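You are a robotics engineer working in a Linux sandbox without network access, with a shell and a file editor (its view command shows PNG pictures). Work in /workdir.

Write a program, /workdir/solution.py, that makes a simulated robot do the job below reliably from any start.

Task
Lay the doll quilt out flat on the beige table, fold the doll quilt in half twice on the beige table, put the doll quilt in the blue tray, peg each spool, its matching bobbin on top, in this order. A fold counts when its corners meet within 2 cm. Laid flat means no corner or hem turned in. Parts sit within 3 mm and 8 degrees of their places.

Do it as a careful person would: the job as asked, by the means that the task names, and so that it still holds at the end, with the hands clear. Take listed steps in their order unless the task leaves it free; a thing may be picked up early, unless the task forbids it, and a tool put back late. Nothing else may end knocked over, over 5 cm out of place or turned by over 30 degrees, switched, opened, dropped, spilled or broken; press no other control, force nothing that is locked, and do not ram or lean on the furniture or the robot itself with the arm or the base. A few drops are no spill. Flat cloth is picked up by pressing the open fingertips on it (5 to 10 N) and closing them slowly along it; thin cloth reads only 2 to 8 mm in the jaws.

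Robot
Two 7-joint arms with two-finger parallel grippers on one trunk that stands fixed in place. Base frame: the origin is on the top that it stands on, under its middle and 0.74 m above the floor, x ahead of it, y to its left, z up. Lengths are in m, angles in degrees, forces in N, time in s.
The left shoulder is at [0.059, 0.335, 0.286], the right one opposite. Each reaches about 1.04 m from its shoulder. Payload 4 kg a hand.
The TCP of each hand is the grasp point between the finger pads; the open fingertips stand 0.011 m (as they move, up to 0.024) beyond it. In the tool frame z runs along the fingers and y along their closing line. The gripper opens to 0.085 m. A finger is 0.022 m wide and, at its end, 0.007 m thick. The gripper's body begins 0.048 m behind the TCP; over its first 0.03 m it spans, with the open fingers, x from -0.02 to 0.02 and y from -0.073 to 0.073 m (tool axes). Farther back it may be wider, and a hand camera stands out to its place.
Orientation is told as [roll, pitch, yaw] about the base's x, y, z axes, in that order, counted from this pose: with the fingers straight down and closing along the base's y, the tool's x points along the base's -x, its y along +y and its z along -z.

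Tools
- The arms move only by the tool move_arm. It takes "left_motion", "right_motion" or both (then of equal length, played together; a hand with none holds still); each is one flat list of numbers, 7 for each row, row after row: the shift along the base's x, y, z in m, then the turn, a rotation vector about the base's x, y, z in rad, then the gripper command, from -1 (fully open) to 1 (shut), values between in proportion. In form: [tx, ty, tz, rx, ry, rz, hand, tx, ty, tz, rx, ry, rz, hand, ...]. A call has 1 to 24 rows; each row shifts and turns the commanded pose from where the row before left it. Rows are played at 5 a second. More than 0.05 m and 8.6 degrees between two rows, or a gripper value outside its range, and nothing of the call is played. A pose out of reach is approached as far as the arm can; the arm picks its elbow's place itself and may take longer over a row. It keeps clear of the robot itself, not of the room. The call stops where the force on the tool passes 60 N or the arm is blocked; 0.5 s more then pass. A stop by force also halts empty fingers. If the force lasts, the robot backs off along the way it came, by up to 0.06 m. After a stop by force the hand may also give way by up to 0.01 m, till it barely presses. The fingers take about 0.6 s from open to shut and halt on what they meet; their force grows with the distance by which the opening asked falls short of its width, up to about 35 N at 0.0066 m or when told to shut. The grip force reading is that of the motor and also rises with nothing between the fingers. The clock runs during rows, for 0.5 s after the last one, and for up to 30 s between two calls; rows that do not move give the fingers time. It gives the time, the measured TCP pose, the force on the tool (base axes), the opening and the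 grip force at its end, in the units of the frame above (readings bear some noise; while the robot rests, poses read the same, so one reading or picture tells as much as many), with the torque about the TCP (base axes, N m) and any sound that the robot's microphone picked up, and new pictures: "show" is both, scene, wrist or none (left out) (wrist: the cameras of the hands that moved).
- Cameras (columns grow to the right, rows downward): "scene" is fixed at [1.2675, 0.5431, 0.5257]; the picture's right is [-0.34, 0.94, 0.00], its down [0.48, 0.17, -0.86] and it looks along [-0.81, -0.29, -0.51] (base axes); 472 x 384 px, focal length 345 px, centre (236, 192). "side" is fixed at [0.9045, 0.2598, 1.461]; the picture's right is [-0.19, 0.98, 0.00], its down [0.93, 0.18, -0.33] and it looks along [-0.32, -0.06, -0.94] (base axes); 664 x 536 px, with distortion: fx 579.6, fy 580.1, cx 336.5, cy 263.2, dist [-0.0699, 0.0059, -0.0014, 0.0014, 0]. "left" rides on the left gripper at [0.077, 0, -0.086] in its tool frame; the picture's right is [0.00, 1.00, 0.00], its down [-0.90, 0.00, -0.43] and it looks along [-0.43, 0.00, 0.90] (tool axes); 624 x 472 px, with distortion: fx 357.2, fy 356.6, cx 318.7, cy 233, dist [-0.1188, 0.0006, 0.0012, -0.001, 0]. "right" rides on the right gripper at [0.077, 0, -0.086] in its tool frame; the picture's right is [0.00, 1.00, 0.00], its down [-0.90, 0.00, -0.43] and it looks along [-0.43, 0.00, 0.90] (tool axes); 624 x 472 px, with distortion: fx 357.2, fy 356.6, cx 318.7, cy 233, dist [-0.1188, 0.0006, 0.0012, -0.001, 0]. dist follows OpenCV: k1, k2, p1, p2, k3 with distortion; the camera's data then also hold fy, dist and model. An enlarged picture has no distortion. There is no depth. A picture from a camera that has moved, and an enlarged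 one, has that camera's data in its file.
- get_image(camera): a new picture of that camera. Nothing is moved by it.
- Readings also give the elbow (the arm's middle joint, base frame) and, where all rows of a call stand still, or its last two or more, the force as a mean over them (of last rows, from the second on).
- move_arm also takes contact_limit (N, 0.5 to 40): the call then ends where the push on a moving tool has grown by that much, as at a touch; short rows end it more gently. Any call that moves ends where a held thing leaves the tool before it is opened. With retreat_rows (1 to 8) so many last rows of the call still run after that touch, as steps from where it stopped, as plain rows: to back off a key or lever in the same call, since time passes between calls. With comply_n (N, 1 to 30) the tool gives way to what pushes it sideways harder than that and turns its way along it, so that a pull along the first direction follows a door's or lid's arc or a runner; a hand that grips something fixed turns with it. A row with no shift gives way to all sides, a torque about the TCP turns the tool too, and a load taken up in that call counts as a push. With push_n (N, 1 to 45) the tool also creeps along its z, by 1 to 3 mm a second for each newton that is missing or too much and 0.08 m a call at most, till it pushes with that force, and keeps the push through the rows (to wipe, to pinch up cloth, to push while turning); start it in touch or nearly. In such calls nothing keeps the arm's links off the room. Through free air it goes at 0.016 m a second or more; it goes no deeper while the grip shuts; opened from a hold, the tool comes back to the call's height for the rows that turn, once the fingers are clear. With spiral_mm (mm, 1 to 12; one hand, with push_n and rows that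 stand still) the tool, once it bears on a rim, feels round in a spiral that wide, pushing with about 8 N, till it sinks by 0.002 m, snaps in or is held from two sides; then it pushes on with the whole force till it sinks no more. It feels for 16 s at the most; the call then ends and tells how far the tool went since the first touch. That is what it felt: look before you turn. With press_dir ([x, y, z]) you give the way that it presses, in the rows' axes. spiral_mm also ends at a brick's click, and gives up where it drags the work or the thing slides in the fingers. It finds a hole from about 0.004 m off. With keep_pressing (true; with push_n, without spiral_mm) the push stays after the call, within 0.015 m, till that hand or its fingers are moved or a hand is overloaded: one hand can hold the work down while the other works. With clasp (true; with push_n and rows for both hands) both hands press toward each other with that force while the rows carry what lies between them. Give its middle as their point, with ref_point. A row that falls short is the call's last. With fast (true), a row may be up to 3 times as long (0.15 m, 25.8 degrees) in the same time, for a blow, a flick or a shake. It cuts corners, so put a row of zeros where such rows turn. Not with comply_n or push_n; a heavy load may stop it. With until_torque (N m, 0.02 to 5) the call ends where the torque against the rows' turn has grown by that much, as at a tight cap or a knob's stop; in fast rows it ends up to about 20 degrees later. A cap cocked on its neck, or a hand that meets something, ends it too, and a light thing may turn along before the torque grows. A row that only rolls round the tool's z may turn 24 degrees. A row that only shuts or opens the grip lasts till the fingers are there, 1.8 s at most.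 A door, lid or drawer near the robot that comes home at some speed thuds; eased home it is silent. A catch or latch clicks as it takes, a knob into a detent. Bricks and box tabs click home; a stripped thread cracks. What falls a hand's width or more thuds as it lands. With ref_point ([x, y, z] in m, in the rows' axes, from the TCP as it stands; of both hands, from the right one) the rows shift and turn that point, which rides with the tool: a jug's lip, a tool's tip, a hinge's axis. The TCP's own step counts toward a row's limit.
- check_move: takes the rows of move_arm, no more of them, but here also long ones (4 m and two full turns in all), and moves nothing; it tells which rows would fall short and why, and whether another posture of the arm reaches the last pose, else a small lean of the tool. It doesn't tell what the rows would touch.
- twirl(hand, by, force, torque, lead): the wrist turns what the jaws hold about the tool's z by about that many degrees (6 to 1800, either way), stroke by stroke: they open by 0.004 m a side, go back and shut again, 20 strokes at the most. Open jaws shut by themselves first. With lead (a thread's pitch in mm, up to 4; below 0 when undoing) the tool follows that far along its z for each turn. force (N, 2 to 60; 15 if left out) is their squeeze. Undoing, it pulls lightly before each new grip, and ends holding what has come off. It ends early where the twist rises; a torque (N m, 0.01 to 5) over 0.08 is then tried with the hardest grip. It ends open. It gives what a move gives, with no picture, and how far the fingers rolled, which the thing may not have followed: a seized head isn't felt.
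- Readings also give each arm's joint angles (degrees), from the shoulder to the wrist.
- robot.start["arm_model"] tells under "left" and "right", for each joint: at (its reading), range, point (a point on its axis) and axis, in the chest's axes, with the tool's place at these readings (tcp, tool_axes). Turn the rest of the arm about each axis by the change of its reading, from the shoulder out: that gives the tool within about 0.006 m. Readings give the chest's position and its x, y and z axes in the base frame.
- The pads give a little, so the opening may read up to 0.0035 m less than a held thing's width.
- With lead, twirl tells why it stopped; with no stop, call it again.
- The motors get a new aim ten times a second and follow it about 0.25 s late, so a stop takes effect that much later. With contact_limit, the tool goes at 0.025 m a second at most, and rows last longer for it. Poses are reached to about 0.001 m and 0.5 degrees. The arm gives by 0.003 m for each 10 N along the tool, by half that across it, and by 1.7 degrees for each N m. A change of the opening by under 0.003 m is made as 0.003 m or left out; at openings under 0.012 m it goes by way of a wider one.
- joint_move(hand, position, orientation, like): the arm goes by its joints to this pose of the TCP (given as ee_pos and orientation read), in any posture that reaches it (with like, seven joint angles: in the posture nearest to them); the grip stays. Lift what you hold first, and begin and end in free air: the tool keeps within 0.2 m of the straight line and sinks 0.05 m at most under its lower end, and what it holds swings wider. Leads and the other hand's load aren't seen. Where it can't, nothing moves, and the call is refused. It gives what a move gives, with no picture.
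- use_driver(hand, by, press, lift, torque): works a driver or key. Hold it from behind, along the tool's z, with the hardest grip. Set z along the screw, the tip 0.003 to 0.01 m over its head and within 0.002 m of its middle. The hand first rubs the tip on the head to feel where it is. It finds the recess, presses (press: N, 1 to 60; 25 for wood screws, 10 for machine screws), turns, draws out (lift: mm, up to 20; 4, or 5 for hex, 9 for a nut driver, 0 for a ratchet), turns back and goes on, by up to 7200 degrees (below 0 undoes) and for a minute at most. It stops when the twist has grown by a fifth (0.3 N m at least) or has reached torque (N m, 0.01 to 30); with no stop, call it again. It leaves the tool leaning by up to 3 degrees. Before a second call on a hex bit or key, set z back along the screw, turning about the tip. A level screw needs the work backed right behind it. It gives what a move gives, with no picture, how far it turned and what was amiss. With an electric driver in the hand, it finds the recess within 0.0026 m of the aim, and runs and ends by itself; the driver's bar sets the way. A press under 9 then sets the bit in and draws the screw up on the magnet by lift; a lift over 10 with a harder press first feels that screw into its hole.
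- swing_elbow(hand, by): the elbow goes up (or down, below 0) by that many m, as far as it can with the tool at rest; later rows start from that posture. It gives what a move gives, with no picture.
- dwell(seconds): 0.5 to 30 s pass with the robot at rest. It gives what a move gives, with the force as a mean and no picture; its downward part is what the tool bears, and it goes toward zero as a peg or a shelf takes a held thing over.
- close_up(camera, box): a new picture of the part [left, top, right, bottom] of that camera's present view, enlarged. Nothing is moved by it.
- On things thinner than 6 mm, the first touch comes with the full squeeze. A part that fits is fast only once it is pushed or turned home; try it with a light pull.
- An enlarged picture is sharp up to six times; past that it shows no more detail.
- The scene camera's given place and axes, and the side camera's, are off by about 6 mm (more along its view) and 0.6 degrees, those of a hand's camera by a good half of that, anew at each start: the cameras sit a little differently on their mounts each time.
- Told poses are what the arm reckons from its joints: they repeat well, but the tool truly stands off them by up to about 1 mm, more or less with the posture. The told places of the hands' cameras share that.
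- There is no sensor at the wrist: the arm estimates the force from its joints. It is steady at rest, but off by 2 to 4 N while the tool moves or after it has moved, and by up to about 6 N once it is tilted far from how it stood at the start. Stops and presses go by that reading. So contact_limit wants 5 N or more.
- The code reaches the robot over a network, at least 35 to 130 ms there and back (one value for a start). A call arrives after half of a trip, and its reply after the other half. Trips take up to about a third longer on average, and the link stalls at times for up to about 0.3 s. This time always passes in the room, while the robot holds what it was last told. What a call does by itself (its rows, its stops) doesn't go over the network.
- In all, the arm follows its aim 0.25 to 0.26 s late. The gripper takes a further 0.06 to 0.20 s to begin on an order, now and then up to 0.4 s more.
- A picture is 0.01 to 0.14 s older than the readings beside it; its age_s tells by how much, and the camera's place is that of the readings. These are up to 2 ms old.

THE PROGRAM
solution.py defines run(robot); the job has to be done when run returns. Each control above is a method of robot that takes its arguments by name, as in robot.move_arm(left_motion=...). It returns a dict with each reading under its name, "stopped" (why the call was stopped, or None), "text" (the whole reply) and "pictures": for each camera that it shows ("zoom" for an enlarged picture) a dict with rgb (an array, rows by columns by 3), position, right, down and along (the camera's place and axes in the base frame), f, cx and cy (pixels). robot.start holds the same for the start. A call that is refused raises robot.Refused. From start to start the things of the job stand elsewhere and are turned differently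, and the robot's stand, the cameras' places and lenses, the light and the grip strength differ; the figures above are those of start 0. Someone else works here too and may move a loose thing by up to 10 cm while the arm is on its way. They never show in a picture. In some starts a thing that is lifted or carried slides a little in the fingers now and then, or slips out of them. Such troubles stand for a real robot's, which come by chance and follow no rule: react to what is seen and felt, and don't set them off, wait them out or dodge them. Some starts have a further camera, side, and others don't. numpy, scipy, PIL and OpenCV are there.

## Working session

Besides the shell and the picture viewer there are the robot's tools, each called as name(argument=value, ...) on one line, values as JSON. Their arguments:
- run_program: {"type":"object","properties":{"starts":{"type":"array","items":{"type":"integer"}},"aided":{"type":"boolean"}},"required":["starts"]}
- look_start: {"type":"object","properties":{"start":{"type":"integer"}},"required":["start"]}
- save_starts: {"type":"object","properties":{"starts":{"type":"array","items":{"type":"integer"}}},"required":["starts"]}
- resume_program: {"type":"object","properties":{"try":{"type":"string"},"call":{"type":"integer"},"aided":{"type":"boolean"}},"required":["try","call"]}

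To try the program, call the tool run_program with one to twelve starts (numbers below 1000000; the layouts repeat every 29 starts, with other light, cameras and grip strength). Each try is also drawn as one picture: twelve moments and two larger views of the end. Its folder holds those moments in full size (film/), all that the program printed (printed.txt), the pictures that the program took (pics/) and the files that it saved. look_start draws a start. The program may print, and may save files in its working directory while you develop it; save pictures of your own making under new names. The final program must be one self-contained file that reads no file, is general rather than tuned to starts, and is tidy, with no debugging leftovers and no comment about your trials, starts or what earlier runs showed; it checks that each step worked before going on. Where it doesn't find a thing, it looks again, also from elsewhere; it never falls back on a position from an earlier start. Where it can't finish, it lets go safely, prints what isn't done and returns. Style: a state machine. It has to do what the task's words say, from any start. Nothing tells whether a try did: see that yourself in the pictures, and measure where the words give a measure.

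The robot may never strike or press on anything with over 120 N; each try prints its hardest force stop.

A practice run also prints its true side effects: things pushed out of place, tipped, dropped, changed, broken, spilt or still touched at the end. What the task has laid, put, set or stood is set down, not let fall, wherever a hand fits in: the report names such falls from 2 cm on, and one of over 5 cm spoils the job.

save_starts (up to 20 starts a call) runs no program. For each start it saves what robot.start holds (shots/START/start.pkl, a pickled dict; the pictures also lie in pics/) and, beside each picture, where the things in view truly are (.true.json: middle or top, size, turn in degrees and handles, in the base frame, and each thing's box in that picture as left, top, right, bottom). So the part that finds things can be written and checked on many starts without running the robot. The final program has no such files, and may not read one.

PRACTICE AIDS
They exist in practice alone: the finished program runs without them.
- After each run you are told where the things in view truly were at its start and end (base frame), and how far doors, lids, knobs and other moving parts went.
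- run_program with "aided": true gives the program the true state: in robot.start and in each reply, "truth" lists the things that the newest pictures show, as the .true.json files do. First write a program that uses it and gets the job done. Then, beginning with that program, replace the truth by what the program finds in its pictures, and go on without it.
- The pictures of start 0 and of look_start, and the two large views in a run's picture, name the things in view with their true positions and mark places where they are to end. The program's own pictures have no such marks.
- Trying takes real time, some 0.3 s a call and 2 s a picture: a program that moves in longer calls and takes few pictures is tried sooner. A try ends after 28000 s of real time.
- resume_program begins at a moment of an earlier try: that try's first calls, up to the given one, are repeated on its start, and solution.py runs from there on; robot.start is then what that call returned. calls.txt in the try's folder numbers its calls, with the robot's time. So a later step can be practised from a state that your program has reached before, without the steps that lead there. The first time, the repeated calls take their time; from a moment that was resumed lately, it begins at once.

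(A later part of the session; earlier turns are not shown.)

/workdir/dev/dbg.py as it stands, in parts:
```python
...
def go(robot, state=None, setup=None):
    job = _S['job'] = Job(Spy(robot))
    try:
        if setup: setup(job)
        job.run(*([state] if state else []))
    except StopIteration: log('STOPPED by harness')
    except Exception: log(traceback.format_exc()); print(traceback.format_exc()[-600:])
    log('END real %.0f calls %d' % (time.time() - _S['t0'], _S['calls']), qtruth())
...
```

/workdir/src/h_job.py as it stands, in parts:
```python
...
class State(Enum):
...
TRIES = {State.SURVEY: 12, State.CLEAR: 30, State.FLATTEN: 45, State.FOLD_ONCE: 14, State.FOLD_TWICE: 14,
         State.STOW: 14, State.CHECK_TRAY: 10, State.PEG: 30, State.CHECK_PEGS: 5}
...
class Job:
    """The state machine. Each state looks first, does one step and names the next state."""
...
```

```bash
cd /workdir && cat src/g_parts.py; cat dev/dbg.py dev/x4.py dev/r_all.py dev/r_peg.py dev/build.sh dev/fl.sh
```

```text
# ---------------------------------------------------------------------------- handling spools and bobbins

@dataclass
class Hold:
    """A part in the hand: its top's middle in the tool frame, and the lean at which it was taken."""
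    part: Part
    offset: np.ndarray
    lean: float

    def tcp(self, top, yaw):
        return top - tool_axes(yaw, leaning(yaw, self.lean)) @ self.offset


class PartHandler:
    """Picks, sets down and pegs spools and bobbins with the left hand, the one that reaches them."""

    HAND = "left"
    CLEAR_HEIGHT = 0.145
    JAW_ROOM = 0.016

    def __init__(self, arms, eyes, scene):
        self.arms, self.eyes, self.scene = arms, eyes, scene
        self.hold = None

    def choose_pose(self, tcp_for, gap, poses, without=None):
        """Of (yaw, lean) pairs, the one in reach that best keeps clear of other things."""
        points = self.scene.obstacles(without)
        points = points[np.linalg.norm(points[:, :2] - tcp_for(*poses[0])[:2], axis=1) < 0.25]
        ranked = []
        for yaw, lean in poses:
            p, tilt = tcp_for(yaw, lean), leaning(yaw, lean)
            if all(in_reach(self.HAND, q, yaw, tilt) for q in (p, at(p, self.CLEAR_HEIGHT))):
                room = clearance(p, tool_axes(yaw, tilt), gap, points)
                effort = abs(lean) + 0.1 * abs(wrap(yaw - easy_yaw(self.HAND, p)))
                ranked.append((effort - 6000 * min(room, 0.003) - 2000 * min(room, 0.009), yaw, lean, room))
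        if not ranked:
            raise Mishap("a place is out of the hand's reach")
        log('pose', np.round(min(ranked), 3))  #DBG
        return min(ranked)[1:3]

    def yaws(self, xy):
        return easy_yaw(self.HAND, xy) + np.arange(-120, 121, 10)

    def locate(self, key):
        """Finds a part afresh from two sides, which also gives its height."""
        part = self.scene.parts.pop(key)
        sideways = across(along(easy_yaw(self.HAND, part.top)))
        sightings = []
        for side in (-1, 1):
            view = self.eyes.look_down(self.HAND, part.top[:2] + side * 0.045 * sideways, 0.25)
            seen = [p for p in find_parts(view, part.top, 0.14) if p.kind == part.kind
                    and (p.colour == part.colour or p.colour is None and norm(p.top[:2] - part.top[:2]) < 0.02)]
            if seen:
                part = min(seen, key=lambda p: norm(p.top - part.top) + 0.03 * (not p.upright))
                part.colour = key[0]
                sightings.append((view, part))
        self.scene.note_furniture(view)
        if len(sightings) < 2:
            raise Mishap("the %s %s isn't where it was" % key)
        top, miss = triangulate([(view, p.top) for view, p in sightings])
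        log('locate', key, top.round(4), round(miss, 4), [p.lies_along for _, p in sightings], true_top(key))  #DBG
        askew = [p for _, p in sightings if not p.upright]
        grounds = [z for rect, z in ((self.scene.board, BOARD_TOP), (self.scene.stand, STAND_TOP))
                   if rect is not None and rect.distance(top) < 0.008] + [0.0]
        if askew:
            part = Part(part.kind, part.colour, at(top, askew[0].top[2]), askew[0].lies_along)
        else:
            ground = min(grounds, key=lambda z: abs(top[2] - HEIGHT[part.kind] - z))
            if miss > 0.002 or abs(top[2] - HEIGHT[part.kind] - ground) > 0.01:
                raise Mishap("the %s %s moved" % key)
            part.top = at(top, ground + HEIGHT[part.kind])
        self.scene.parts[key] = part
        return part

    @staticmethod
    def grasp_point(part, yaw, lean):
        """The TCP that puts the pads on a part's middle, the fingertips just off what it stands on."""
        axes = tool_axes(yaw, leaning(yaw, lean))
        ground = max(part.top[2] - HEIGHT[part.kind], 0.0) if part.upright else 0.0
        if part.kind == "spool" and part.upright:
            return at(part.top, ground + 0.028) - 0.005 * axes[:, 2]
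        lowest = axes @ [-0.011, 0, tip_reach(0.03)]
        return at(part.top[:2] + 0.011 * (1 - lean / 50) * along(yaw), ground + 0.0015) - lowest

    def pick(self, key, poses=None):
        """Takes hold of a part and lifts it a little."""
        arms, hand = self.arms, self.HAND
        part = self.locate(key)
        widths = {yaw: 2 * RADIUS[part.kind] for yaw in self.yaws(part.top)}
        if part.kind == "spool" and not part.upright:
            widths = {part.lies_along + turn: HEIGHT["spool"] if turn % 180 else 2 * RADIUS["spool"] for turn in (0, 90, 180, 270)}
        poses = poses(part) if poses else [(yaw, lean) for yaw in widths for lean in range(0, 46, 5)]
        yaw, lean = self.choose_pose(lambda *pose: self.grasp_point(part, *pose), max(widths.values()) + self.JAW_ROOM, poses, key)
        gap = widths.get(yaw, 2 * RADIUS[part.kind]) + self.JAW_ROOM
        pose = dict(yaw=yaw, tilt=leaning(yaw, lean))
        p = self.grasp_point(part, yaw, lean)
        arms.travel(hand, at(p, part.top[2] + 0.045), height=self.CLEAR_HEIGHT, gap=gap, **pose)
        if part.upright:
            seen = find_upright(self.eyes.look(hand), part.kind, part.top, 0.015, part.top[2])
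            log('pregrasp', [(s.top - part.top).round(4) for s in seen])  #DBG
            if not seen or norm(seen[0].top - part.top) > 0.006:
                raise Mishap("the %s %s isn't under the hand" % key)
            part.top = seen[0].top
            p = self.grasp_point(part, yaw, lean)
        arms.go(hand, dict(p=at(p, part.top[2] + 0.03), **pose))
        if arms.go(hand, dict(p=p), step=0.005, contact_limit=6):
            log('touched', arms.pos(hand) - p)  #DBG
            if arms.pos(hand)[2] > p[2] + 0.009:
                raise Mishap("a finger came down on something beside the %s %s" % key)
            arms.go(hand, dict(p=arms.pos(hand) + [0, 0, 0.003]))
        arms.set_gap([hand], 0.0)
        self.hold = Hold(part, arms.axes(hand).T @ (part.top - arms.pos(hand)) * [1, 0, 1], lean)
        log('closed', arms.gap(hand), (arms.pos(hand) - p).round(4), self.hold.offset.round(4))  #DBG
        del self.scene.parts[key]
        self.check_grip()
        return yaw

    def check_grip(self):
        if self.arms.gap(self.HAND) < HEIGHT["bobbin"] - 0.004:
            part, self.hold = self.hold.part, None
            raise Mishap("the %s %s isn't in the hand" % (part.colour, part.kind))

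    def carry(self, p, yaw):
        """Takes the held part to a pose, no higher than the things on the way ask for."""
        arms, hand = self.arms, self.HAND
        here, points = arms.pos(hand), self.scene.obstacles()
        way = Rect((here + p)[:2] / 2, heading(p - here), (norm((p - here)[:2]), 0.0))
        height = points[way.distance(points) < 0.075, 2].max(initial=0.0) + 0.055
        ways = [dict(p=at(here, max(height, here[2]))), dict(p=at(p, max(height, p[2])), yaw=yaw, tilt=leaning(yaw, self.hold.lean))]
        stopped = arms.go(hand, *ways, dict(p=p), step=0.035, may_stop=True)
        self.check_grip()
        if stopped:
            raise Mishap(arms.read["stopped"])

    def lower(self, z):
        """Sinks till the hand or what it holds touches."""
        self.arms.go(self.HAND, dict(p=at(self.arms.pos(self.HAND), z)), step=0.005, contact_limit=6)
        self.check_grip()

    def let_go(self):
        arms, hand = self.arms, self.HAND
        arms.set_gap([hand], arms.gap(hand) + self.JAW_ROOM)
        self.hold = None
        arms.go(hand, dict(p=at(arms.pos(hand), self.CLEAR_HEIGHT)), step=0.03)

    def free_spot(self, near, keep_off=None):
        """The spot nearest to this one with room for the hand round it, well in from the table's edge."""
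        spots = View.grid(SHOULDER[self.HAND], 0.6, 0.0, 0.02).reshape(-1, 3)[:, :2]
        reach = np.linalg.norm(spots - SHOULDER[self.HAND][:2], axis=1)
        spots = spots[on_table(spots, 0.08) & (reach > 0.34) & (reach < 0.58)]
        room = cKDTree(self.scene.obstacles()[:, :2]).query(spots)[0]
        if keep_off is not None:
            room = np.minimum(room, keep_off.distance(spots))
        return spots[(np.linalg.norm(spots - near[:2], axis=1) - 30 * np.minimum(room, 0.085)).argmin()]

    def set_down(self, xy, yaws=None):
        """Puts the held part on the table the way up that it was taken."""
        hold, part = self.hold, self.hold.part
        top = at(xy, HEIGHT[part.kind] if part.upright else part.top[2])
        poses = [(yaw, hold.lean) for yaw in (self.yaws(xy) if yaws is None else yaws)]
        yaw, _ = self.choose_pose(lambda yaw, _: hold.tcp(top, yaw), self.arms.gap(self.HAND) + self.JAW_ROOM, poses)
        self.carry(hold.tcp(top, yaw) + [0, 0, 0.02], yaw)
        self.lower(hold.tcp(top, yaw)[2] - 0.012)
        self.let_go()
        self.scene.parts[part.colour, part.kind] = Part(part.kind, part.colour, top, part.lies_along)

    def stand_up(self, key, xy):
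        """Takes a part that lies or leans to a clear spot, and there turns it upright if it still lies."""
        arms, hand = self.arms, self.HAND
        sideways = easy_yaw(hand, xy) + 90
        yaw = self.pick(key)
        self.set_down(xy, sideways + yaw - self.hold.part.lies_along + np.array([0, 180]) if self.hold.part.lies_along is not None else None)
        if self.locate(key).upright:
            return
        yaw = self.pick(key, lambda part: [(part.lies_along + turn, 55) for turn in (0, 180)])
        part, lean = self.hold.part, -35 if key[1] == "spool" else 0
        middle = arms.axes(hand).T @ (at(part.top, RADIUS[part.kind]) - arms.pos(hand))
        low = at(xy, HEIGHT[part.kind] / 2) - tool_axes(yaw, leaning(yaw, lean)) @ middle
        arms.go(hand, dict(p=at(arms.pos(hand), 0.07)), dict(p=at(low, 0.07), yaw=yaw, tilt=leaning(yaw, lean)),
                dict(p=low + [0, 0, 0.018]), step=0.03)
        self.lower(low[2] - 0.006)
        self.let_go()
        self.scene.parts[key] = Part(part.kind, part.colour, at(xy, HEIGHT[part.kind]))

    def see_hold(self, view):
        """Measures where the part sits in the fingers; tells whether it shows upright there."""
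        hold = self.hold
        expected = view.tcp + view.tool @ hold.offset
        top, share = fit_face(view, expected, (RADIUS[hold.part.kind], HOLE_RADIUS), 0.005, 0.009)
        log('hold', (top - expected).round(4), round(share, 2))  #DBG
        if abs(top[2] - expected[2]) < 0.003:
            top = view.slide(top, expected[2])
        if share > 0.6:
            hold.offset = view.tool.T @ (top - view.tcp)
        return share > 0.6

    def peg_yaw(self, index, seat):
        """The yaw that reaches a peg with the hand well clear of the other one."""
        hold, places = self.hold, peg_places(self.scene.stand)
        other = Part("spool", None, at(places[1 - index], PEG_TOP)).body()

        def merit(yaw):
            tilt = leaning(yaw, hold.lean)
            room = clearance(hold.tcp(at(places[index], seat), yaw), tool_axes(yaw, tilt),
                             2 * RADIUS[hold.part.kind] + self.JAW_ROOM, other)
            return (all(in_reach(self.HAND, hold.tcp(at(places[index], z), yaw), yaw, tilt) for z in (seat, 0.15)),
                    8000 * min(room, 0.015) - abs(wrap(yaw - easy_yaw(self.HAND, places[index]))))

        yaw = max(self.yaws(places[index]), key=merit)
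        return yaw if merit(yaw)[0] else None

    def sight_peg(self, index, yaw):
        """Holds the part above a peg so that the camera sees both; gives the peg's place or None."""
        hold, place = self.hold, peg_places(self.scene.stand)[index]
        axes = tool_axes(yaw, leaning(yaw, hold.lean))
        sight = axes @ Rotation.from_euler("y", -min(hold.lean + 4, 18), degrees=True).apply([0, 0, 1])
        z = hold.tcp(at(place, PEG_TOP + HEIGHT[hold.part.kind] + 0.016), yaw)[2]
        camera = axes @ CAMERA_IN_TOOL
        self.carry(at(place, PEG_TOP) - sight * (z + camera[2] - PEG_TOP) / -sight[2] - camera, yaw)
        view = self.eyes.look(self.HAND)
        if hold.part.kind == "spool":
            return find_peg_tip(view, place)
        top, share = fit_face(view, at(place, STAND_TOP + HEIGHT["spool"]), (RADIUS["spool"],), 0.009)
        log('spool rim', top.round(4), round(share, 2))  #DBG
        return top[:2] if share > 0.7 else None

    def peg(self, index):
        """Threads the held part onto a peg and lets go once it is all the way down; tells whether it went."""
        arms, hand, hold = self.arms, self.HAND, self.hold
        kind = hold.part.kind
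        seat = STAND_TOP + HEIGHT["spool"] + (HEIGHT["bobbin"] if kind == "bobbin" else 0.0)
        nudges = [(0, 0), (0, 0), (1, 0), (-1, 0)]
        for _ in range(7):
            yaw = self.peg_yaw(index, seat)
            if yaw is None or not nudges:
                break
            pose = dict(yaw=yaw, tilt=leaning(yaw, hold.lean))
            tip = self.sight_peg(index, yaw)
            if tip is None:
                self.carry(at(arms.pos(hand)[:2] + 0.03 * along(yaw), 0.24), yaw)
                self.scene.note_furniture(self.eyes.look(hand))
                continue
            if not self.see_hold(self.eyes.last):
                break
            aim = tip + 0.002 * np.array(nudges.pop(0)) @ [along(yaw), across(along(yaw))]
            over = hold.tcp(at(aim, PEG_TOP + HEIGHT[kind] + 0.005), yaw)
            arms.go(hand, dict(p=over + [0, 0, 0.008], **pose), step=0.03)
            arms.go(hand, dict(p=over, **pose))
            log('over', (arms.pos(hand) - over).round(4), true_over(self, hold.part))  #DBG
            down = hold.tcp(at(aim, seat), yaw)[2]
            self.lower(down - 0.006)
            log('pegged', kind, round(arms.pos(hand)[2] - down, 4), arms.read['left_ft_force'])  #DBG
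            if arms.pos(hand)[2] < down + 0.005:
                self.let_go()
                return True
            arms.go(hand, dict(p=at(arms.pos(hand), over[2] + 0.01)), step=0.02)
        return False


import pickle, time, traceback
PAR = {}
_LOG = open('log.txt', 'w'); _S = dict(n=0, truth=None, t=0, t0=time.time(), hard=0, calls=0)
def log(*a): print('%6.1f' % _S['t'], *a, file=_LOG, flush=True)
def keep(view, hand):
    _S['n'] += 1; name = 'v%03d_%s' % (_S['n'], hand)
    pic = dict(view.picture); ok, png = cv2.imencode('.png', pic.pop('rgb')[..., ::-1]); open(name + '.png', 'wb').write(png.tobytes())
    pickle.dump((pic, view.tcp, view.tool, view.gap, view.mount, view.cast, _S['truth']), open(name + '.pkl', 'wb'))
    log('   pic', name)
def T(name):
    return (_S.get('all') or {}).get(name)
def true_top(key):
    t = T(key[0] + (' quilting spool' if key[1] == 'spool' else ' bobbin'))
    return t and (t['centre'][:2], t['foot_top_z'], t['tilt'])
def true_rect(name):
    t = T(name); return t and (t['centre'][:2], t['yaw'])
def true_over(self, part):
    if not _S.get('all'): return None
    s = T('peg stand'); t = true_top((part.colour, part.kind))
    pegs = peg_places(Rect(np.array(s['centre'][:2]), s['yaw'], STAND_SIZE))
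    return min((np.round((np.array(t[0]) - p) * 1000, 1) for p in pegs), key=norm), t[1:]
def qtruth():
    q = T('doll quilt')
    if not q: return ''
    C = np.array(q['own_corners']); D = np.linalg.norm(C[:, None] - C[None], axis=-1)
    uv = [(int(round(c[:2] @ U * 1000)), int(round(c[:2] @ V * 1000)), int(round(c[2] * 1000))) for c in C]
    pairs = min(max(D[0, 1], D[2, 3]), max(D[0, 3], D[1, 2]))
    return 'Q %s open %.2f top %.3f pair %.0f all %.0f' % (uv, q['lies_open'], q['top_z'], pairs * 1000, D.max() * 1000)
def mark(tag, arms):
    log('  ', tag, 'gaps', [arms.gap(h) for h in HANDS], 'Fz', [arms.read[h + '_ft_force'][2] for h in HANDS], qtruth())
def enter(state):
    a = _S['job'].arms
    log('== %s  real %.0f calls %d' % (state.name, time.time() - _S['t0'], _S['calls']), 'j3', [a.joints(h)[2] for h in HANDS], 'elbow v %.3f' % (np.array(a.read['left_elbow'][:2]) @ V))
    job = _S['job']; q = job.scene.quilt
    pickle.dump((state.name, job.eyes.mounts, job.eyes.cast, {k: (vars(v) if hasattr(v, '__dict__') else v) for k, v in vars(job.scene).items() if k in ('tray', 'stand', 'board')},
                 {k: vars(v) for k, v in job.scene.parts.items()}, job.scene.pegged, job.cloth.area and vars(job.cloth.area), job.arms.grip), open('state_%03d.pkl' % _S['calls'], 'wb'))
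    if PAR.get('stop') and PAR['stop'](state): raise StopIteration
def show(q):
    if q is None: return log('quilt None')
    log('quilt area %.3f flat %s box %s %.1f' % (q.area / QUILT_SIDE**2, q.flat, np.round(q.box.size, 4), q.box.angle),
        'hem %.2f' % q.is_hem.mean(), qtruth())
    P = q.plan; im = np.ascontiguousarray(P.rgb[..., ::-1].clip(0, 255).astype(np.uint8))
    px = lambda p: tuple(np.round(P.pixel(p)).astype(int).tolist())
    for p in q.outline: cv2.circle(im, px(p), 0, (0, 0, 0), -1)
    for p in q.outline[q.is_hem]: cv2.circle(im, px(p), 1, (0, 255, 0), -1)
    for e in q.edges: cv2.line(im, px(e.points[0]), px(e.points[-1]), (255, 0, 0), 1)
    for c in (T('doll quilt') or {}).get('own_corners', []): cv2.drawMarker(im, px(np.array(c)), (0, 0, 255), 0, 9, 2)
    c = np.array(px(q.centre)).clip(260, im.shape[0] - 260)
    cv2.imwrite('q%03d.jpg' % _S['n'], im[c[1] - 260:c[1] + 260, c[0] - 260:c[0] + 260][::-1])
class Spy:
    def __init__(s, robot):
        s._r = robot; s.start = robot.start; s.Refused = robot.Refused; s.seen(robot.start)
    def seen(s, r):
        _S['t'] = r.get('time_s', _S['t'])
        if r.get('truth'):
            _S['truth'] = r['truth']; _S.setdefault('all', {}).update({t['name']: t for t in r['truth']})
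    def __getattr__(s, name):
        def call(**k):
            r = getattr(s._r, name)(**k); s.seen(r); _S['calls'] += 1
            if 'left_elbow' in r and np.array(r['left_elbow'][:2]) @ V > 0.225: log('   ELBOW v %.3f' % (np.array(r['left_elbow'][:2]) @ V), r['left_ee_pos'], r['left_joint angles'])
            if r.get('stopped') and 'as much as was asked' not in r['stopped'] or 0: log('   STOP', r['stopped'][:150])
            return r
        return call
def start_no():
    import os, re
    m = re.search(r'start(\d+)', os.getcwd()); return int(m.group(1)) if m else -1
def go(robot, state=None, setup=None):
    job = _S['job'] = Job(Spy(robot))
    try:
        if setup: setup(job)
        job.run(*([state] if state else []))
    except StopIteration: log('STOPPED by harness')
    except Exception: log(traceback.format_exc()); print(traceback.format_exc()[-600:])
    log('END real %.0f calls %d' % (time.time() - _S['t0'], _S['calls']), qtruth())
def restore(job, path):
    import glob
    name, mounts, cast, rects, parts, pegged, area, grip = pickle.load(open(glob.glob(path)[0], 'rb'))
    job.eyes.mounts, job.eyes.cast = mounts, cast
    for k, v in rects.items(): setattr(job.scene, k, v and Rect(**v))
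    job.scene.parts = {k: Part(**v) for k, v in parts.items()}; job.scene.pegged = pegged
    job.cloth.area = area and Rect(**area); job.arms.grip = grip; job.scene.seen_from = {k: 0.45 for k in rects}
    return State[name]
def corners():
    return np.array(T('doll quilt')['own_corners'])[:, :2]
def run_no():
    import os, re
    m = re.search(r'(\d+)_start', os.getcwd()); return int(m.group(1)) if m else -1
def snap(tag, half=0.16):
    job = _S['job']; r = job.robot._r; P = _S.get('scenecam') or _S.setdefault('scenecam', r.get_image(camera='scene')['pictures']['scene'])
    c = np.array(T("doll quilt")["centre"]); c[2] = min(job.arms.pos(h)[2] for h in HANDS); c[2] = max(c[2] / 2, 0.02)
    d = c - np.array(P['position']); z = d @ P['along']; x, y = P['cx'] + P['f'] * (d @ P['right']) / z, P['cy'] + P['f'] * (d @ P['down']) / z; w = P['f'] * half / z
    im = r.close_up(camera='scene', box=[int(x - w), int(y - w * 0.8), int(x + w), int(y + w * 0.8)])['pictures']['zoom']['rgb']
    _S['snaps'] = _S.get('snaps', 0) + 1; cv2.imwrite('s%02d_%s.jpg' % (_S['snaps'], tag), im[..., ::-1])
def rel(tag):
    a = _S['job'].arms; C = np.array(T('doll quilt')['own_corners']); L, R = a.pos('left'), a.pos('right')
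    s = unit((L - R)[:2]); f = -across(s); m = (L + R) / 2
    D = np.linalg.norm(C[:, None] - C[None], axis=-1).max()
    log('REL %-8s' % tag, [(int((c - m)[:2] @ f * 1000), int((c - m)[:2] @ s * 1000), int(c[2] * 1000)) for c in C], 'all %.0f' % (D * 1000), 'top %.0f' % (T('doll quilt')['top_z'] * 1000), 'gaps', a.gap('left'), a.gap('right'))

CFG = {41: dict(span2=0.095, l2=0.013), 42: dict(span2=0.095, l2=0.011, o2=0.0), 43: dict(lead=4), 44: dict(lead=5, o2=0.0), 45: dict(pre=1, w2=0.045, push2=7), 46: dict(pre=1, w2=0.045, push2=7, o2=0.0)}
def mark(tag, arms):
    rel(tag)
    if tag == 'closed' or tag == 'carried' and arms.pos('left')[2] > 0.1: snap(tag, 0.13)
def run(robot):
    job = _S['job'] = Job(Spy(robot)); s = start_no()
    st = restore(job, '/workdir/runs/028_start%d/state_%03d.pkl' % (s, {18: 138, 11: 105}[s]))
    PAR.update(tol=0.03, stop=lambda st: st in (State.STOW, State.FLATTEN) or _S['calls'] > 3, **CFG[run_no()]); log('CFG', CFG[run_no()])
    try: job.run(st)
    except StopIteration: pass
    except Exception: log(traceback.format_exc())

def run(robot):
    TRIES.update({State.FLATTEN: 14, State.FOLD_ONCE: 2, State.FOLD_TWICE: 2, State.STOW: 2, State.PEG: 7})
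    PAR.update(rel=start_no() % 2, tol=0.03)
    go(robot)

def run(robot):
    robot = Spy(robot)
    arms = Arms(robot); eyes = Eyes(arms); scene = Scene(); ph = PartHandler(arms, eyes, scene)
    def survey():
        scene.parts = {}
        for u, v in ((0.66, -0.27), (0.50, -0.2)):
            view = eyes.look_down('left', U * u + V * v, 0.44, -135)
            if u > 0.6:
                scene.note_stand(find_stand(view, view.origin)); scene.board = find_board(view, view.origin)
            for p in find_parts(view, view.origin, 0.32):
                k = (p.colour, p.kind)
                if p.colour and k not in done and (k not in scene.parts or (p.upright and not scene.parts[k].upright)): scene.parts[k] = p
        log(scene.parts)
    done = []
    survey()
    for i, colour in enumerate(('orange', 'teal')):
        for kind in ('spool', 'bobbin'):
            for attempt in range(2):
                try:
                    if not scene.parts[colour, kind].upright: break
                    hold, part = ph.pick((colour, kind))
                    if ph.peg(hold, i): done.append((colour, kind)); break
                    ph.set_down(hold, ph.free_spot([U * u + V * -0.2 for u in (0.5, 0.4, 0.3)]))
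                except (Mishap, KeyError) as e:
                    log('MISHAP', e); arms.go('left', dict(p=at(arms.pos('left'), 0.15))); survey()
    eyes.look_down('left', scene.stand.centre + 0.06 * across(along(scene.stand.angle)), 0.25)
    log('DONE', done)
#!/bin/bash
# build.sh [harness]  -> solution.py ; "final" strips the debug lines
cd /workdir
if [ "$1" = final ]; then cat src/*.py | grep -v '#DBG' > solution.py
else cat src/*.py dev/dbg.py dev/$1.py > solution.py; fi
python3 -m py_compile solution.py && python3 -m pyflakes solution.py 2>/dev/null | head
#!/bin/bash
# compact story of each try of a run number
for d in /workdir/runs/$1_*; do echo -n "$(basename $d): "; python3 - $d/log.txt <<'PY'
import sys,re
out=[]
for l in open(sys.argv[1]):
    m=re.search(r'quilt area (\S+) flat (\S+) box \[(\S+)\s+(\S+)\s*\].*pair (\d+) all (\d+)',l) or re.search(r'quilt area (\S+) flat (\S+) box \[(\S+)\s+(\S+)\s*\]',l)
    if m:
        out.append(m.group(1)[:4].lstrip('0')+('F' if m.group(2)=='True' else ''))
        if st in('FOLD_TWICE','STOW','CHECK_TRAY'): out.append('[%.0fx%.0f %s]'%(float(m.group(3))*1e3,float(m.group(4))*1e3,m.group(5 if st=='FOLD_TWICE' else 6) if m.lastindex>4 else ''))
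    m=re.search(r'== (\S+).*calls (\d+)',l)
    if m:
        if m.group(1)!='FLATTEN' and (not out or m.group(1)!=st): out.append(m.group(1)+'@'+m.group(2))
        st=m.group(1)
    m=re.search(r'SPREAD (\S+) (\S+)',l)
    if m: out.append('L(%s,%s)'%(m.group(1).lstrip('0'),m.group(2)))
    if 'DRAPE' in l: out.append('D')
    if 'SMOOTH' in l: out.append('S')
    if 'MISHAP' in l: out.append('<%s>'%l.split('MISHAP')[1].strip()[:60])
    if 'Traceback' in l: out.append('CRASH')
    if 'ELBOW' in l: out.append('ELBOW')
    if 'END' in l: out.append(l.split('Q')[0].strip())
print(' '.join(out))
PY
done
```

View /workdir/start0/pics/000_scene.png

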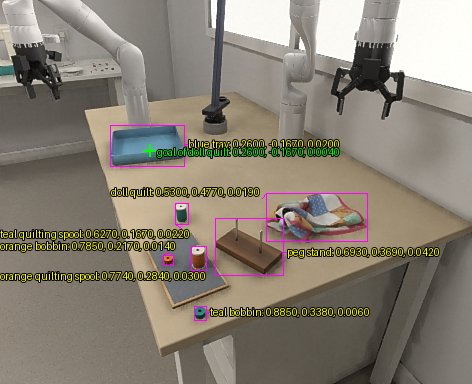

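```bash
cd /workdir && cat > dev/r_p2.py <<'E'

def run(robot):
    TRIES.update({State.PEG: 9, State.CLEAR: 8})
    def flatten(self): return State.PEG
    Job.flatten = flatten
    go(robot)
E
dev/build.sh r_p2
```

```text
(no output)
```

run_program(starts=[18,23,13,21,8,0], aided=true)

```text
start 18: the program ran to its end; ended at 169 s after 121 calls; force stops 0; side effects: none; picture: runs/047_start18/film.png
truly, at the start (base frame, m): doll quilt middle [0.553, 0.446, 0.021], its own corners [[0.593, 0.469, 0.001], [0.584, 0.377, 0.001], [0.448, 0.509, 0.003], [0.599, 0.592, 0.002]], 29% lying open; beige table top [0.172, 0.082, 0.0], turned 45.0 degrees; basket top [0.236, -0.192, 0.004], turned 39.0 degrees; peg stand middle [0.682, 0.361, 0.042], turned 35.0 degrees; teal quilting spool middle [0.782, 0.363, 0.013], turned -161.0 degrees; teal bobbin middle [0.755, 0.162, 0.014], turned -110.0 degrees; orange quilting spool middle [0.782, 0.283, 0.03], turned 40.0 degrees; orange bobbin middle [0.784, 0.215, 0.014], turned 40.0 degrees; blue tray middle [0.236, -0.192, 0.02], turned 39.0 degrees
truly, at the end (base frame, m): doll quilt middle [0.553, 0.446, 0.021], its own corners [[0.593, 0.469, 0.001], [0.584, 0.377, 0.001], [0.448, 0.509, 0.003], [0.599, 0.592, 0.002]], 29% lying open; beige table top [0.172, 0.082, 0.0], turned 45.0 degrees; basket top [0.236, -0.192, 0.004], turned 39.0 degrees; peg stand middle [0.681, 0.36, 0.042], turned 33.0 degrees; teal quilting spool middle [0.71, 0.378, 0.043], turned 148.0 degrees; teal bobbin middle [0.71, 0.378, 0.071], turned -94.0 degrees; orange quilting spool middle [0.652, 0.341, 0.043], turned 42.0 degrees; orange bobbin middle [0.652, 0.341, 0.071], turned 14.0 degrees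; blue tray middle [0.236, -0.192, 0.02], turned 39.0 degrees
peg the spools and bobbins: the orange bobbin isn't in the hand

start 23: the program ran to its end; ended at 242 s after 179 calls; force stops 0; side effects: none; picture: runs/047_start23/film.png
truly, at the start (base frame, m): doll quilt middle [0.528, 0.452, 0.019], its own corners [[0.562, 0.46, 0.001], [0.578, 0.383, 0.001], [0.394, 0.448, 0.001], [0.484, 0.609, 0.001]], 31% lying open; beige table top [0.172, 0.082, 0.0], turned 45.0 degrees; basket top [0.254, -0.142, 0.004], turned 28.0 degrees; peg stand middle [0.678, 0.351, 0.042], turned 36.0 degrees; teal quilting spool middle [0.473, 0.231, 0.022], turned -85.0 degrees; teal bobbin middle [0.759, 0.156, 0.01], turned 28.0 degrees; orange quilting spool middle [0.789, 0.306, 0.03], turned 41.0 degrees; orange bobbin middle [0.793, 0.238, 0.014], turned 41.0 degrees; blue tray middle [0.254, -0.142, 0.02], turned 28.0 degrees
truly, at the end (base frame, m): doll quilt middle [0.528, 0.452, 0.019], its own corners [[0.562, 0.46, 0.001], [0.578, 0.383, 0.001], [0.394, 0.448, 0.001], [0.484, 0.609, 0.001]], 31% lying open; beige table top [0.172, 0.082, 0.0], turned 45.0 degrees; basket top [0.254, -0.142, 0.004], turned 28.0 degrees; peg stand middle [0.677, 0.351, 0.042], turned 36.0 degrees; teal quilting spool middle [0.499, 0.25, 0.022], turned -83.0 degrees; teal bobbin middle [0.759, 0.156, 0.01], turned 28.0 degrees; orange quilting spool middle [0.65, 0.331, 0.043], turned 42.0 degrees; orange bobbin middle [0.649, 0.331, 0.071], turned 48.0 degrees; blue tray middle [0.254, -0.142, 0.02], turned 28.0 degrees
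Not done: peg the spools and bobbins; see that the spools and bobbins sit on their pegs

start 13: the program ran to its end; ended at 104 s after 73 calls; force stops 0; side effects: none; picture: runs/047_start13/film.png
truly, at the start (base frame, m): doll quilt middle [0.503, 0.514, 0.017], its own corners [[0.537, 0.526, 0.001], [0.531, 0.442, 0.001], [0.372, 0.6, 0.001], [0.54, 0.656, 0.001]], 28% lying open; beige table top [0.172, 0.082, 0.0], turned 45.0 degrees; basket top [0.206, -0.147, 0.004], turned 24.0 degrees; peg stand middle [0.668, 0.347, 0.042], turned 54.0 degrees; teal quilting spool middle [0.77, 0.444, 0.022], turned -152.0 degrees; teal bobbin middle [0.769, 0.169, 0.014], turned 176.0 degrees; orange quilting spool middle [0.779, 0.284, 0.03], turned 45.0 degrees; orange bobbin middle [0.787, 0.217, 0.014], turned 45.0 degrees; blue tray middle [0.206, -0.147, 0.02], turned 24.0 degrees
truly, at the end (base frame, m): doll quilt middle [0.503, 0.514, 0.017], its own corners [[0.537, 0.526, 0.001], [0.531, 0.442, 0.001], [0.372, 0.6, 0.001], [0.54, 0.656, 0.001]], 28% lying open; beige table top [0.172, 0.082, 0.0], turned 45.0 degrees; basket top [0.206, -0.147, 0.004], turned 24.0 degrees; peg stand middle [0.668, 0.347, 0.042], turned 53.0 degrees; teal quilting spool middle [0.689, 0.374, 0.043], turned -147.0 degrees; teal bobbin middle [0.688, 0.374, 0.071], turned -168.0 degrees; orange quilting spool middle [0.647, 0.32, 0.043], turned 57.0 degrees; orange bobbin middle [0.647, 0.319, 0.071], turned 50.0 degrees; blue tray middle [0.206, -0.147, 0.02], turned 24.0 degrees

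start 21: the program ran to its end; ended at 168 s after 124 calls; force stops 0; side effects: none; picture: runs/047_start21/film.png
truly, at the start (base frame, m): doll quilt middle [0.564, 0.502, 0.02], its own corners [[0.619, 0.502, 0.001], [0.565, 0.43, 0.001], [0.47, 0.591, 0.001], [0.628, 0.642, 0.001]], 28% lying open; beige table top [0.172, 0.082, 0.0], turned 45.0 degrees; basket top [0.276, -0.148, 0.004], turned 61.0 degrees; peg stand middle [0.671, 0.341, 0.042], turned 23.0 degrees; teal quilting spool middle [0.779, 0.136, 0.022], turned 115.0 degrees; teal bobbin middle [0.603, 0.099, 0.006], turned 50.0 degrees; orange quilting spool middle [0.779, 0.289, 0.03], turned 45.0 degrees; orange bobbin middle [0.787, 0.221, 0.014], turned 45.0 degrees; blue tray middle [0.276, -0.148, 0.02], turned 61.0 degrees
truly, at the end (base frame, m): doll quilt middle [0.564, 0.502, 0.02], its own corners [[0.619, 0.502, 0.001], [0.565, 0.43, 0.001], [0.47, 0.591, 0.001], [0.628, 0.642, 0.001]], 28% lying open; beige table top [0.172, 0.082, 0.0], turned 45.0 degrees; basket top [0.276, -0.148, 0.004], turned 61.0 degrees; peg stand middle [0.645, 0.293, 0.042], turned 24.0 degrees; teal quilting spool middle [0.361, 0.709, 0.022], turned -148.0 degrees; teal bobbin middle [0.3, 0.63, 0.006], turned 124.0 degrees; orange quilting spool middle [0.614, 0.28, 0.043], turned 38.0 degrees; orange bobbin middle [0.613, 0.28, 0.071], turned 29.0 degrees; blue tray middle [0.276, -0.148, 0.02], turned 61.0 degrees
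peg the spools and bobbins: the teal spool isn't under the hand
peg the spools and bobbins: the teal spool isn't under the hand
peg the spools and bobbins: the teal spool isn't under the hand
peg the spools and bobbins: the teal spool isn't under the hand
peg the spools and bobbins: the teal spool isn't under the hand
peg the spools and bobbins: the teal spool isn't under the hand
peg the spools and bobbins: the teal spool isn't under the hand
Not done: peg the spools and bobbins; see that the spools and bobbins sit on their pegs

start 8: the program ran to its end; ended at 202 s after 133 calls; force stops 1, the hardest at 60 N; side effects: none; picture: runs/047_start8/film.png
truly, at the start (base frame, m): doll quilt middle [0.585, 0.492, 0.021], its own corners [[0.631, 0.51, 0.001], [0.637, 0.38, 0.005], [0.462, 0.483, 0.001], [0.531, 0.645, 0.002]], 29% lying open; beige table top [0.172, 0.082, 0.0], turned 45.0 degrees; basket top [0.227, -0.147, 0.004], turned 41.0 degrees; peg stand middle [0.653, 0.343, 0.042], turned 30.0 degrees; teal quilting spool middle [0.733, 0.193, 0.03], turned -8.0 degrees; teal bobbin middle [0.64, 0.072, 0.006], turned 116.0 degrees; orange quilting spool middle [0.778, 0.298, 0.03], turned 45.0 degrees; orange bobbin middle [0.787, 0.23, 0.014], turned 45.0 degrees; blue tray middle [0.227, -0.147, 0.02], turned 41.0 degrees
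truly, at the end (base frame, m): doll quilt middle [0.585, 0.492, 0.021], its own corners [[0.631, 0.51, 0.001], [0.637, 0.38, 0.005], [0.462, 0.483, 0.001], [0.531, 0.645, 0.002]], 29% lying open; beige table top [0.172, 0.082, 0.0], turned 45.0 degrees; basket top [0.227, -0.147, 0.004], turned 41.0 degrees; peg stand middle [0.652, 0.344, 0.042], turned 29.0 degrees; teal quilting spool middle [0.682, 0.36, 0.043], turned 3.0 degrees; teal bobbin middle [0.36, 0.712, 0.006], turned -167.0 degrees; orange quilting spool middle [0.622, 0.328, 0.043], turned 44.0 degrees; orange bobbin middle [0.622, 0.328, 0.071], turned 54.0 degrees; blue tray middle [0.227, -0.147, 0.02], turned 41.0 degrees
peg the spools and bobbins: the teal spool isn't under the hand
peg the spools and bobbins: the teal spool isn't where it was
peg the spools and bobbins: the teal bobbin moved
peg the spools and bobbins: stopped in row 8 (left hand): the force on the tool passed its limit at 60 N (the readings are from after the stop); the commanded pose is now the measured one
peg the spools and bobbins: stopped in row 7 (left hand): the arm was blocked (upper arm on something outside); the commanded pose is now the measured one
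peg the spools and bobbins: stopped in row 14 (left hand): the arm was blocked (forearm on something outside); the commanded pose is now the measured one
Not done: peg the spools and bobbins; see that the spools and bobbins sit on their pegs

start 0: the program ran to its end; ended at 229 s after 151 calls; force stops 0; side effects: none; picture: runs/047_start0/film.png
truly, at the start (base frame, m): doll quilt middle [0.53, 0.477, 0.019], its own corners [[0.569, 0.499, 0.003], [0.582, 0.421, 0.001], [0.423, 0.541, 0.001], [0.497, 0.623, 0.001]], 26% lying open; beige table top [0.172, 0.082, 0.0], turned 45.0 degrees; basket top [0.26, -0.167, 0.004], turned 35.0 degrees; peg stand middle [0.693, 0.369, 0.042], turned 70.0 degrees; teal quilting spool middle [0.627, 0.167, 0.022], turned -77.0 degrees; teal bobbin middle [0.885, 0.338, 0.006], turned -5.0 degrees; orange quilting spool middle [0.774, 0.284, 0.03], turned 47.0 degrees; orange bobbin middle [0.785, 0.217, 0.014], turned 47.0 degrees; blue tray middle [0.26, -0.167, 0.02], turned 35.0 degrees
truly, at the end (base frame, m): doll quilt middle [0.53, 0.477, 0.019], its own corners [[0.569, 0.499, 0.003], [0.582, 0.421, 0.001], [0.423, 0.541, 0.001], [0.497, 0.623, 0.001]], 26% lying open; beige table top [0.172, 0.082, 0.0], turned 45.0 degrees; basket top [0.26, -0.167, 0.004], turned 35.0 degrees; peg stand middle [0.693, 0.369, 0.042], turned 70.0 degrees; teal quilting spool middle [0.705, 0.401, 0.043], turned -84.0 degrees; teal bobbin middle [0.705, 0.402, 0.071], turned 10.0 degrees; orange quilting spool middle [0.681, 0.338, 0.043], turned 71.0 degrees; orange bobbin middle [0.681, 0.338, 0.071], turned 80.0 degrees; blue tray middle [0.26, -0.167, 0.02], turned 35.0 degrees
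clear the work area: the teal spool isn't in the hand
peg the spools and bobbins: the teal spool isn't where it was
```

```bash
cd /workdir && for s in 18 23; do echo "#### $s"; grep -v 'pic v\|mount\|stand \[\|board \[\|tray \[' runs/047_start$s/log.txt | cut -c1-190 | head -70; done
```

```text
#### 18
   0.0 == SURVEY  real 0 calls 0 j3 [26.2, -71.0] elbow v 0.103
   4.2 part Part(kind='spool', colour='orange', top=array([0.781991 , 0.2816874, 0.048    ]), lies_along=None) ([0.782, 0.283], [0.008, 0.052], 0)
   4.2 part Part(kind='bobbin', colour='teal', top=array([0.75552547, 0.15899761, 0.016     ]), lies_along=None) ([0.755, 0.162], [0.008, 0.02], 0)
   4.2 part Part(kind='bobbin', colour='orange', top=array([0.78452547, 0.21253291, 0.016     ]), lies_along=None) ([0.784, 0.215], [0.008, 0.02], 0)
   4.2 part Part(kind='spool', colour='teal', top=array([0.78089178, 0.36219324, 0.0278    ]), lies_along=111.03751182556152) ([0.782, 0.363], [-0.006, 0.032], 90)
  13.5 == CLEAR  real 29 calls 6 j3 [-25.9, -71.0] elbow v 0.208
  13.5 area 0.4224264068711928 -0.18242640687119285 45.0
  13.5 == FLATTEN  real 29 calls 6 j3 [-25.9, -71.0] elbow v 0.208
  13.5 == PEG  real 29 calls 6 j3 [-25.9, -71.0] elbow v 0.208
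  22.3 locate ('orange', 'spool') [0.781  0.2824 0.0514] 0.0001 [None, None] ([0.782, 0.283], [0.008, 0.052], 0)
  22.3 pose [-2.60000e+01  1.76221e+02  1.00000e+01  1.00000e-02]
  25.8 pregrasp [array([ 0.0003,  0.0007, -0.    ])]
  30.5 closed 0.0276 [-0.0001  0.0003 -0.0003] [ 0.0029  0.     -0.0111]
  33.1 hold [ 0.0012 -0.0001  0.0013] 0.86
  34.9 over [-0.0005 -0.0002  0.0004] (array([-1.1,  0.5]), ([0.088, 0.133], 0))
  38.7 pegged spool -0.0001 [1.3, 1.0, 2.6]
  41.4 == PEG  real 66 calls 22 j3 [2.2, -70.9] elbow v 0.006
  44.1 locate ('orange', 'bobbin') [0.7835 0.2144 0.0201] 0.0001 [None, None] ([0.784, 0.215], [0.008, 0.02], 0)
  44.1 pose [-1.52200e+01  1.70921e+02  1.00000e+01  4.00000e-03]
  46.3 pregrasp [array([ 0.0004,  0.0002, -0.    ])]
  50.0 closed 0.0203 [0.0002 0.0002 0.0005] [-0.0007  0.      0.0158]
  51.6    STOP stopped in row 5 (left hand): the held thing left the tool; the commanded pose is now the measured one
  51.6 MISHAP the orange bobbin isn't in the hand
  54.3    released gaps [0.0399, 0.0851] Fz [-0.1, 0.0] Q [(751, -88, 1), (680, -146, 1), (677, 43, 3), (842, -5, 2)] open 0.29 top 0.069 pair 172 all 216
  54.3 == PEG  real 85 calls 34 j3 [0.8, -70.9] elbow v -0.081
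  56.5 part Part(kind='bobbin', colour='orange', top=array([0.78499016, 0.21168782, 0.016     ]), lies_along=None) ([0.785, 0.214], [0.008, 0.02], 0)
  61.2 locate ('orange', 'bobbin') [0.784  0.2131 0.0193] 0.0002 [None, None] ([0.785, 0.214], [0.008, 0.02], 0)
  61.2 pose [-1.51810e+01  1.70826e+02  1.00000e+01  4.00000e-03]
  63.6 pregrasp [array([ 0.0009,  0.0003, -0.    ])]
  67.3 closed 0.0203 [ 0.     -0.0004 -0.0005] [-0.0006 -0.      0.0148]
  70.3 spool rim [0.6531 0.3415 0.065 ] 1.0
  70.3 hold [ 0.0016 -0.0002  0.0031] 0.83
  72.3 over [-0.0004  0.      0.0002] (array([-3.1,  0.5]), ([0.085, 0.097], 0))
  74.2 pegged bobbin 0.0028 [0.4, 0.6, 1.7]
  76.5 == PEG  real 120 calls 52 j3 [-2.1, -70.9] elbow v 0.015
  79.5 locate ('teal', 'spool') [0.7815 0.3623 0.0389] 0.0006 [108.4349479675293, 108.43494606018066] ([0.782, 0.363], [-0.006, 0.032], 90)
  79.5 pose [ 15.313 198.435  10.     -0.   ]
  86.5 closed 0.0444 [ 0.0007 -0.0013  0.0036] [ 0.0013 -0.      0.0033]
  86.5 pose [-2.60000e+01  5.16038e+02  1.00000e+01  1.55000e-01]
  97.2 locate ('teal', 'spool') [0.4185 0.1716 0.0391] 0.0001 [66.80140686035156, 66.37062072753906] ([0.419, 0.172], [-0.006, 0.032], 90)
  99.4 locate ('teal', 'spool') [0.4187 0.1715 0.0391] 0.0001 [66.03771209716797, 66.80140686035156] ([0.419, 0.172], [-0.006, 0.032], 90)
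  99.4 pose [2.81680e+01 2.46038e+02 5.50000e+01 2.02000e-01]
 108.0 closed 0.028 [-0.0002 -0.0006  0.0008] [ 0.0097 -0.      0.0091]
 116.2 == PEG  real 175 calls 80 j3 [-0.7, -70.8] elbow v 0.038
 120.4 locate ('teal', 'spool') [0.4188 0.1696 0.0441] 0.0001 [None, None] ([0.419, 0.17], [0.0, 0.044], 180)
 120.4 pose [-36.    155.917   0.      0.163]
 122.4 pregrasp [array([ 0.0007,  0.    , -0.    ])]
 127.1 closed 0.0269 [0.0002 0.0001 0.0004] [-0.0002  0.     -0.0106]
 130.5 hold [ 0.0011 -0.0004  0.0015] 0.89
 132.5 over [-0.0001  0.0001  0.0007] (array([-0.5,  0.5]), ([0.089, 0.133], 180))
 136.3 pegged spool -0.0002 [1.2, 1.8, 0.9]
 139.0 == PEG  real 209 calls 96 j3 [8.6, -70.8] elbow v -0.044
 143.0 locate ('teal', 'bobbin') [0.7538 0.1662 0.0203] 0.0001 [None, None] ([0.754, 0.166], [0.008, 0.02], 0)
 143.0 pose [-2.03820e+01  1.66713e+02  5.00000e+00  4.00000e-03]
 145.5 pregrasp [array([ 0.0005,  0.0002, -0.    ])]
 149.4 closed 0.0199 [0.0009 0.0001 0.    ] [-0.0011  0.      0.0145]
 152.4 spool rim [0.7098 0.3778 0.065 ] 1.0
 152.4 hold [0.0009 0.     0.0015] 0.86
 154.4 over [0.0008 0.0003 0.0014] (array([ 1.5, -0.5]), ([0.089, 0.101], 0))
 155.8 pegged bobbin 0.0163 [-0.9, 1.4, 1.1]
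 157.9 spool rim [0.7096 0.3779 0.065 ] 1.0
 157.9 hold [0.0006 0.     0.001 ] 0.78
 160.1 over [-0.0006 -0.0009 -0.0007] (array([-0.5, -0.5]), ([0.087, 0.099], 0))
 162.2 pegged bobbin 0.0 [0.3, 1.2, 1.4]
 164.5 == PEG  real 245 calls 118 j3 [10.3, -70.8] elbow v -0.037
 164.5 == CHECK_PEGS  real 245 calls 118 j3 [10.3, -70.8] elbow v -0.037
 169.3 END real 249 calls 121 Q [(751, -88, 1), (680, -146, 1), (677, 43, 3), (842, -5, 2)] open 0.29 top 0.069 pair 172 all 216
#### 23
   0.0 == SURVEY  real 0 calls 0 j3 [31.7, -71.1] elbow v 0.096
   4.3 part Part(kind='spool', colour='teal', top=array([0.47268037, 0.23368758, 0.048     ]), lies_along=None) ([0.473, 0.231], [0.0, 0.044], 0)
   4.3 part Part(kind='spool', colour='orange', top=array([0.78868037, 0.30915093, 0.048     ]), lies_along=None) ([0.789, 0.306], [0.008, 0.052], 0)
   4.3 part Part(kind='bobbin', colour='orange', top=array([0.79183529, 0.24053288, 0.016     ]), lies_along=None) ([0.793, 0.238], [0.008, 0.02], 0)
   7.7 part Part(kind='bobbin', colour='teal', top=array([0.75453558, 0.15923289, 0.018     ]), lies_along=234.46231842041016) ([0.759, 0.156], [0.0, 0.021], 34)
  13.2 == CLEAR  real 25 calls 6 j3 [-19.9, -71.1] elbow v 0.205
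  13.2 area 0.43742640687119283 -0.18242640687119285 45.0
  20.1 locate ('teal', 'spool') [0.4729 0.2317 0.0435] 0.0005 [None, None] ([0.473, 0.231], [0.0, 0.044], 0)
  20.1 pose [-3.60000e+01  1.66616e+02  0.00000e+00  1.02000e-01]
  22.9 pregrasp [array([ 0.0012, -0.0008, -0.    ])]
  27.6 closed 0.0265 [ 0.0003 -0.0007  0.0009] [-0.0004 -0.     -0.0101]
  27.6 pose [-3.6000e+01  2.3171e+02  0.0000e+00  1.0500e-01]
  36.7 == CLEAR  real 56 calls 19 j3 [17.8, -71.1] elbow v 0.177
  36.7 area 0.43742640687119283 -0.18242640687119285 45.0
  36.7 == FLATTEN  real 56 calls 19 j3 [17.8, -71.1] elbow v 0.177
  36.7 == PEG  real 56 calls 19 j3 [17.8, -71.1] elbow v 0.177
  41.6 locate ('orange', 'spool') [0.7891 0.3069 0.0534] 0.0002 [None, None] ([0.789, 0.306], [0.008, 0.052], 0)
  41.6 pose [-2.60000e+01  1.78185e+02  1.00000e+01  1.00000e-02]
  43.8 pregrasp [array([ 0.    ,  0.0002, -0.    ])]
  48.5 closed 0.0272 [ 0.0002  0.0003 -0.0008] [ 0.0029  0.     -0.0116]
  51.1 hold [ 0.0009 -0.0002  0.001 ] 0.81
  53.1 over [-0.0004 -0.0002  0.0001] (array([-0.5, -0. ]), ([0.088, 0.132], 0))
  56.8 pegged spool 0.0001 [0.8, -1.6, 0.5]
  59.5 == PEG  real 89 calls 35 j3 [5.7, -71.1] elbow v -0.003
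  62.8 locate ('orange', 'bobbin') [0.7927 0.2396 0.021 ] 0.0001 [None, None] ([0.793, 0.238], [0.008, 0.02], 0)
  62.8 pose [-1.53490e+01  1.72964e+02  1.00000e+01  4.00000e-03]
  65.0 pregrasp [array([ 0.    , -0.0008, -0.    ])]
  69.5 closed 0.0204 [-0.0001 -0.0004 -0.0013] [-0.0001 -0.      0.0141]
  72.7 spool rim [0.6516 0.3316 0.065 ] 1.0
  72.7 hold [0.0017 0.0004 0.0023] 0.89
  74.5 over [ 0.0002 -0.0008  0.0007] (array([ 0.5, -1. ]), ([0.089, 0.1], 0))
  75.8 pegged bobbin 0.0166 [0.3, -0.9, 0.6]
  77.9 spool rim [0.6513 0.3316 0.065 ] 1.0
  77.9 hold [ 0.0006 -0.0002  0.0021] 0.92
  79.8 over [0.0006 0.0002 0.0002] (array([ 1.5, -0. ]), ([0.088, 0.1], 0))
  81.1 pegged bobbin 0.0164 [-0.6, -0.5, 0.5]
  83.2 spool rim [0.6514 0.3315 0.065 ] 1.0
  83.2 hold [ 0.0018 -0.0002  0.0031] 0.86
  85.2 over [-0.0006 -0.0001 -0.0003] (array([-3.5, -0. ]), ([0.085, 0.096], 0))
  86.3 pegged bobbin 0.021 [1.2, -0.4, 1.1]
  88.4 spool rim [0.6511 0.3315 0.065 ] 1.0
  88.4 hold [-0.0002  0.0003  0.    ] 0.89
  90.4 over [-0.0005 -0.0003  0.    ] (array([ 0.5, -0. ]), ([0.085, 0.097], 1))
  91.5 pegged bobbin 0.0198 [0.2, 0.9, 0.5]
  92.3 pose [-2.59970e+01  1.69695e+02  1.00000e+01  7.80000e-02]
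  99.3 == PEG  real 149 calls 72 j3 [0.4, -71.1] elbow v 0.057
 102.0 locate ('orange', 'bobbin') [0.4978 0.2515 0.0128] 0.0001 [None, None] ([0.498, 0.25], [0.0, 0.012], 0)
 102.0 pose [-3.60000e+01  1.69828e+02  0.00000e+00  6.60000e-02]
 104.4 pregrasp [array([ 0.0007, -0.0013,  0.    ])]
 108.1 closed 0.0204 [0.0001 0.0001 0.0011] [-0.0001  0.      0.0147]
 110.5 spool rim [0.6514 0.3313 0.065 ] 1.0
 110.5 hold [0.0023 0.0002 0.0031] 0.86
 112.7 over [0.0001 0.0002 0.0006] (array([-1.5, -0. ]), ([0.085, 0.097], 0))
 114.6 pegged bobbin 0.0032 [-1.0, 0.4, 0.7]
 117.1 == PEG  real 175 calls 88 j3 [4.4, -71.0] elbow v -0.026
 121.6 locate ('teal', 'spool') [0.3591 0.7107 0.0409] 0.0003 [None, None] ([0.359, 0.71], [0.0, 0.044], 0)
 121.6 pose [-3.60000e+01  2.31841e+02  0.00000e+00  1.05000e-01]
 123.7 pregrasp [array([ 0.0002, -0.0005, -0.    ])]
 128.4 closed 0.0265 [-0.001  -0.0002 -0.0001] [ 0.0008  0.     -0.0111]
 132.7 hold [0.0002 0.0002 0.0015] 0.53
 132.7 pose [-3.60000e+01  1.69695e+02  0.00000e+00  7.00000e-02]
 140.2 == PEG  real 208 calls 103 j3 [-10.5, -71.0] elbow v 0.042
 142.7 locate ('teal', 'spool') [0.4993 0.2516 0.0451] 0.0001 [None, None] ([0.499, 0.25], [0.0, 0.044], 0)
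 142.7 pose [-3.60000e+01  1.69882e+02  0.00000e+00  6.90000e-02]
 144.9 pregrasp [array([ 0.0003, -0.001 ,  0.    ])]
 149.6 closed 0.0269 [-0.0001 -0.0002 -0.    ] [ 0.    -0.    -0.011]
 152.4 hold [-0.0014 -0.0004 -0.0015] 0.44
 152.4 pose [-3.60000e+01  1.69695e+02  0.00000e+00  7.00000e-02]
 160.0 == PEG  real 235 calls 118 j3 [-11.9, -71.0] elbow v 0.044
 162.5 locate ('teal', 'spool') [0.4992 0.2509 0.0441] 0.0002 [None, None] ([0.499, 0.25], [0.0, 0.044], 0)
```

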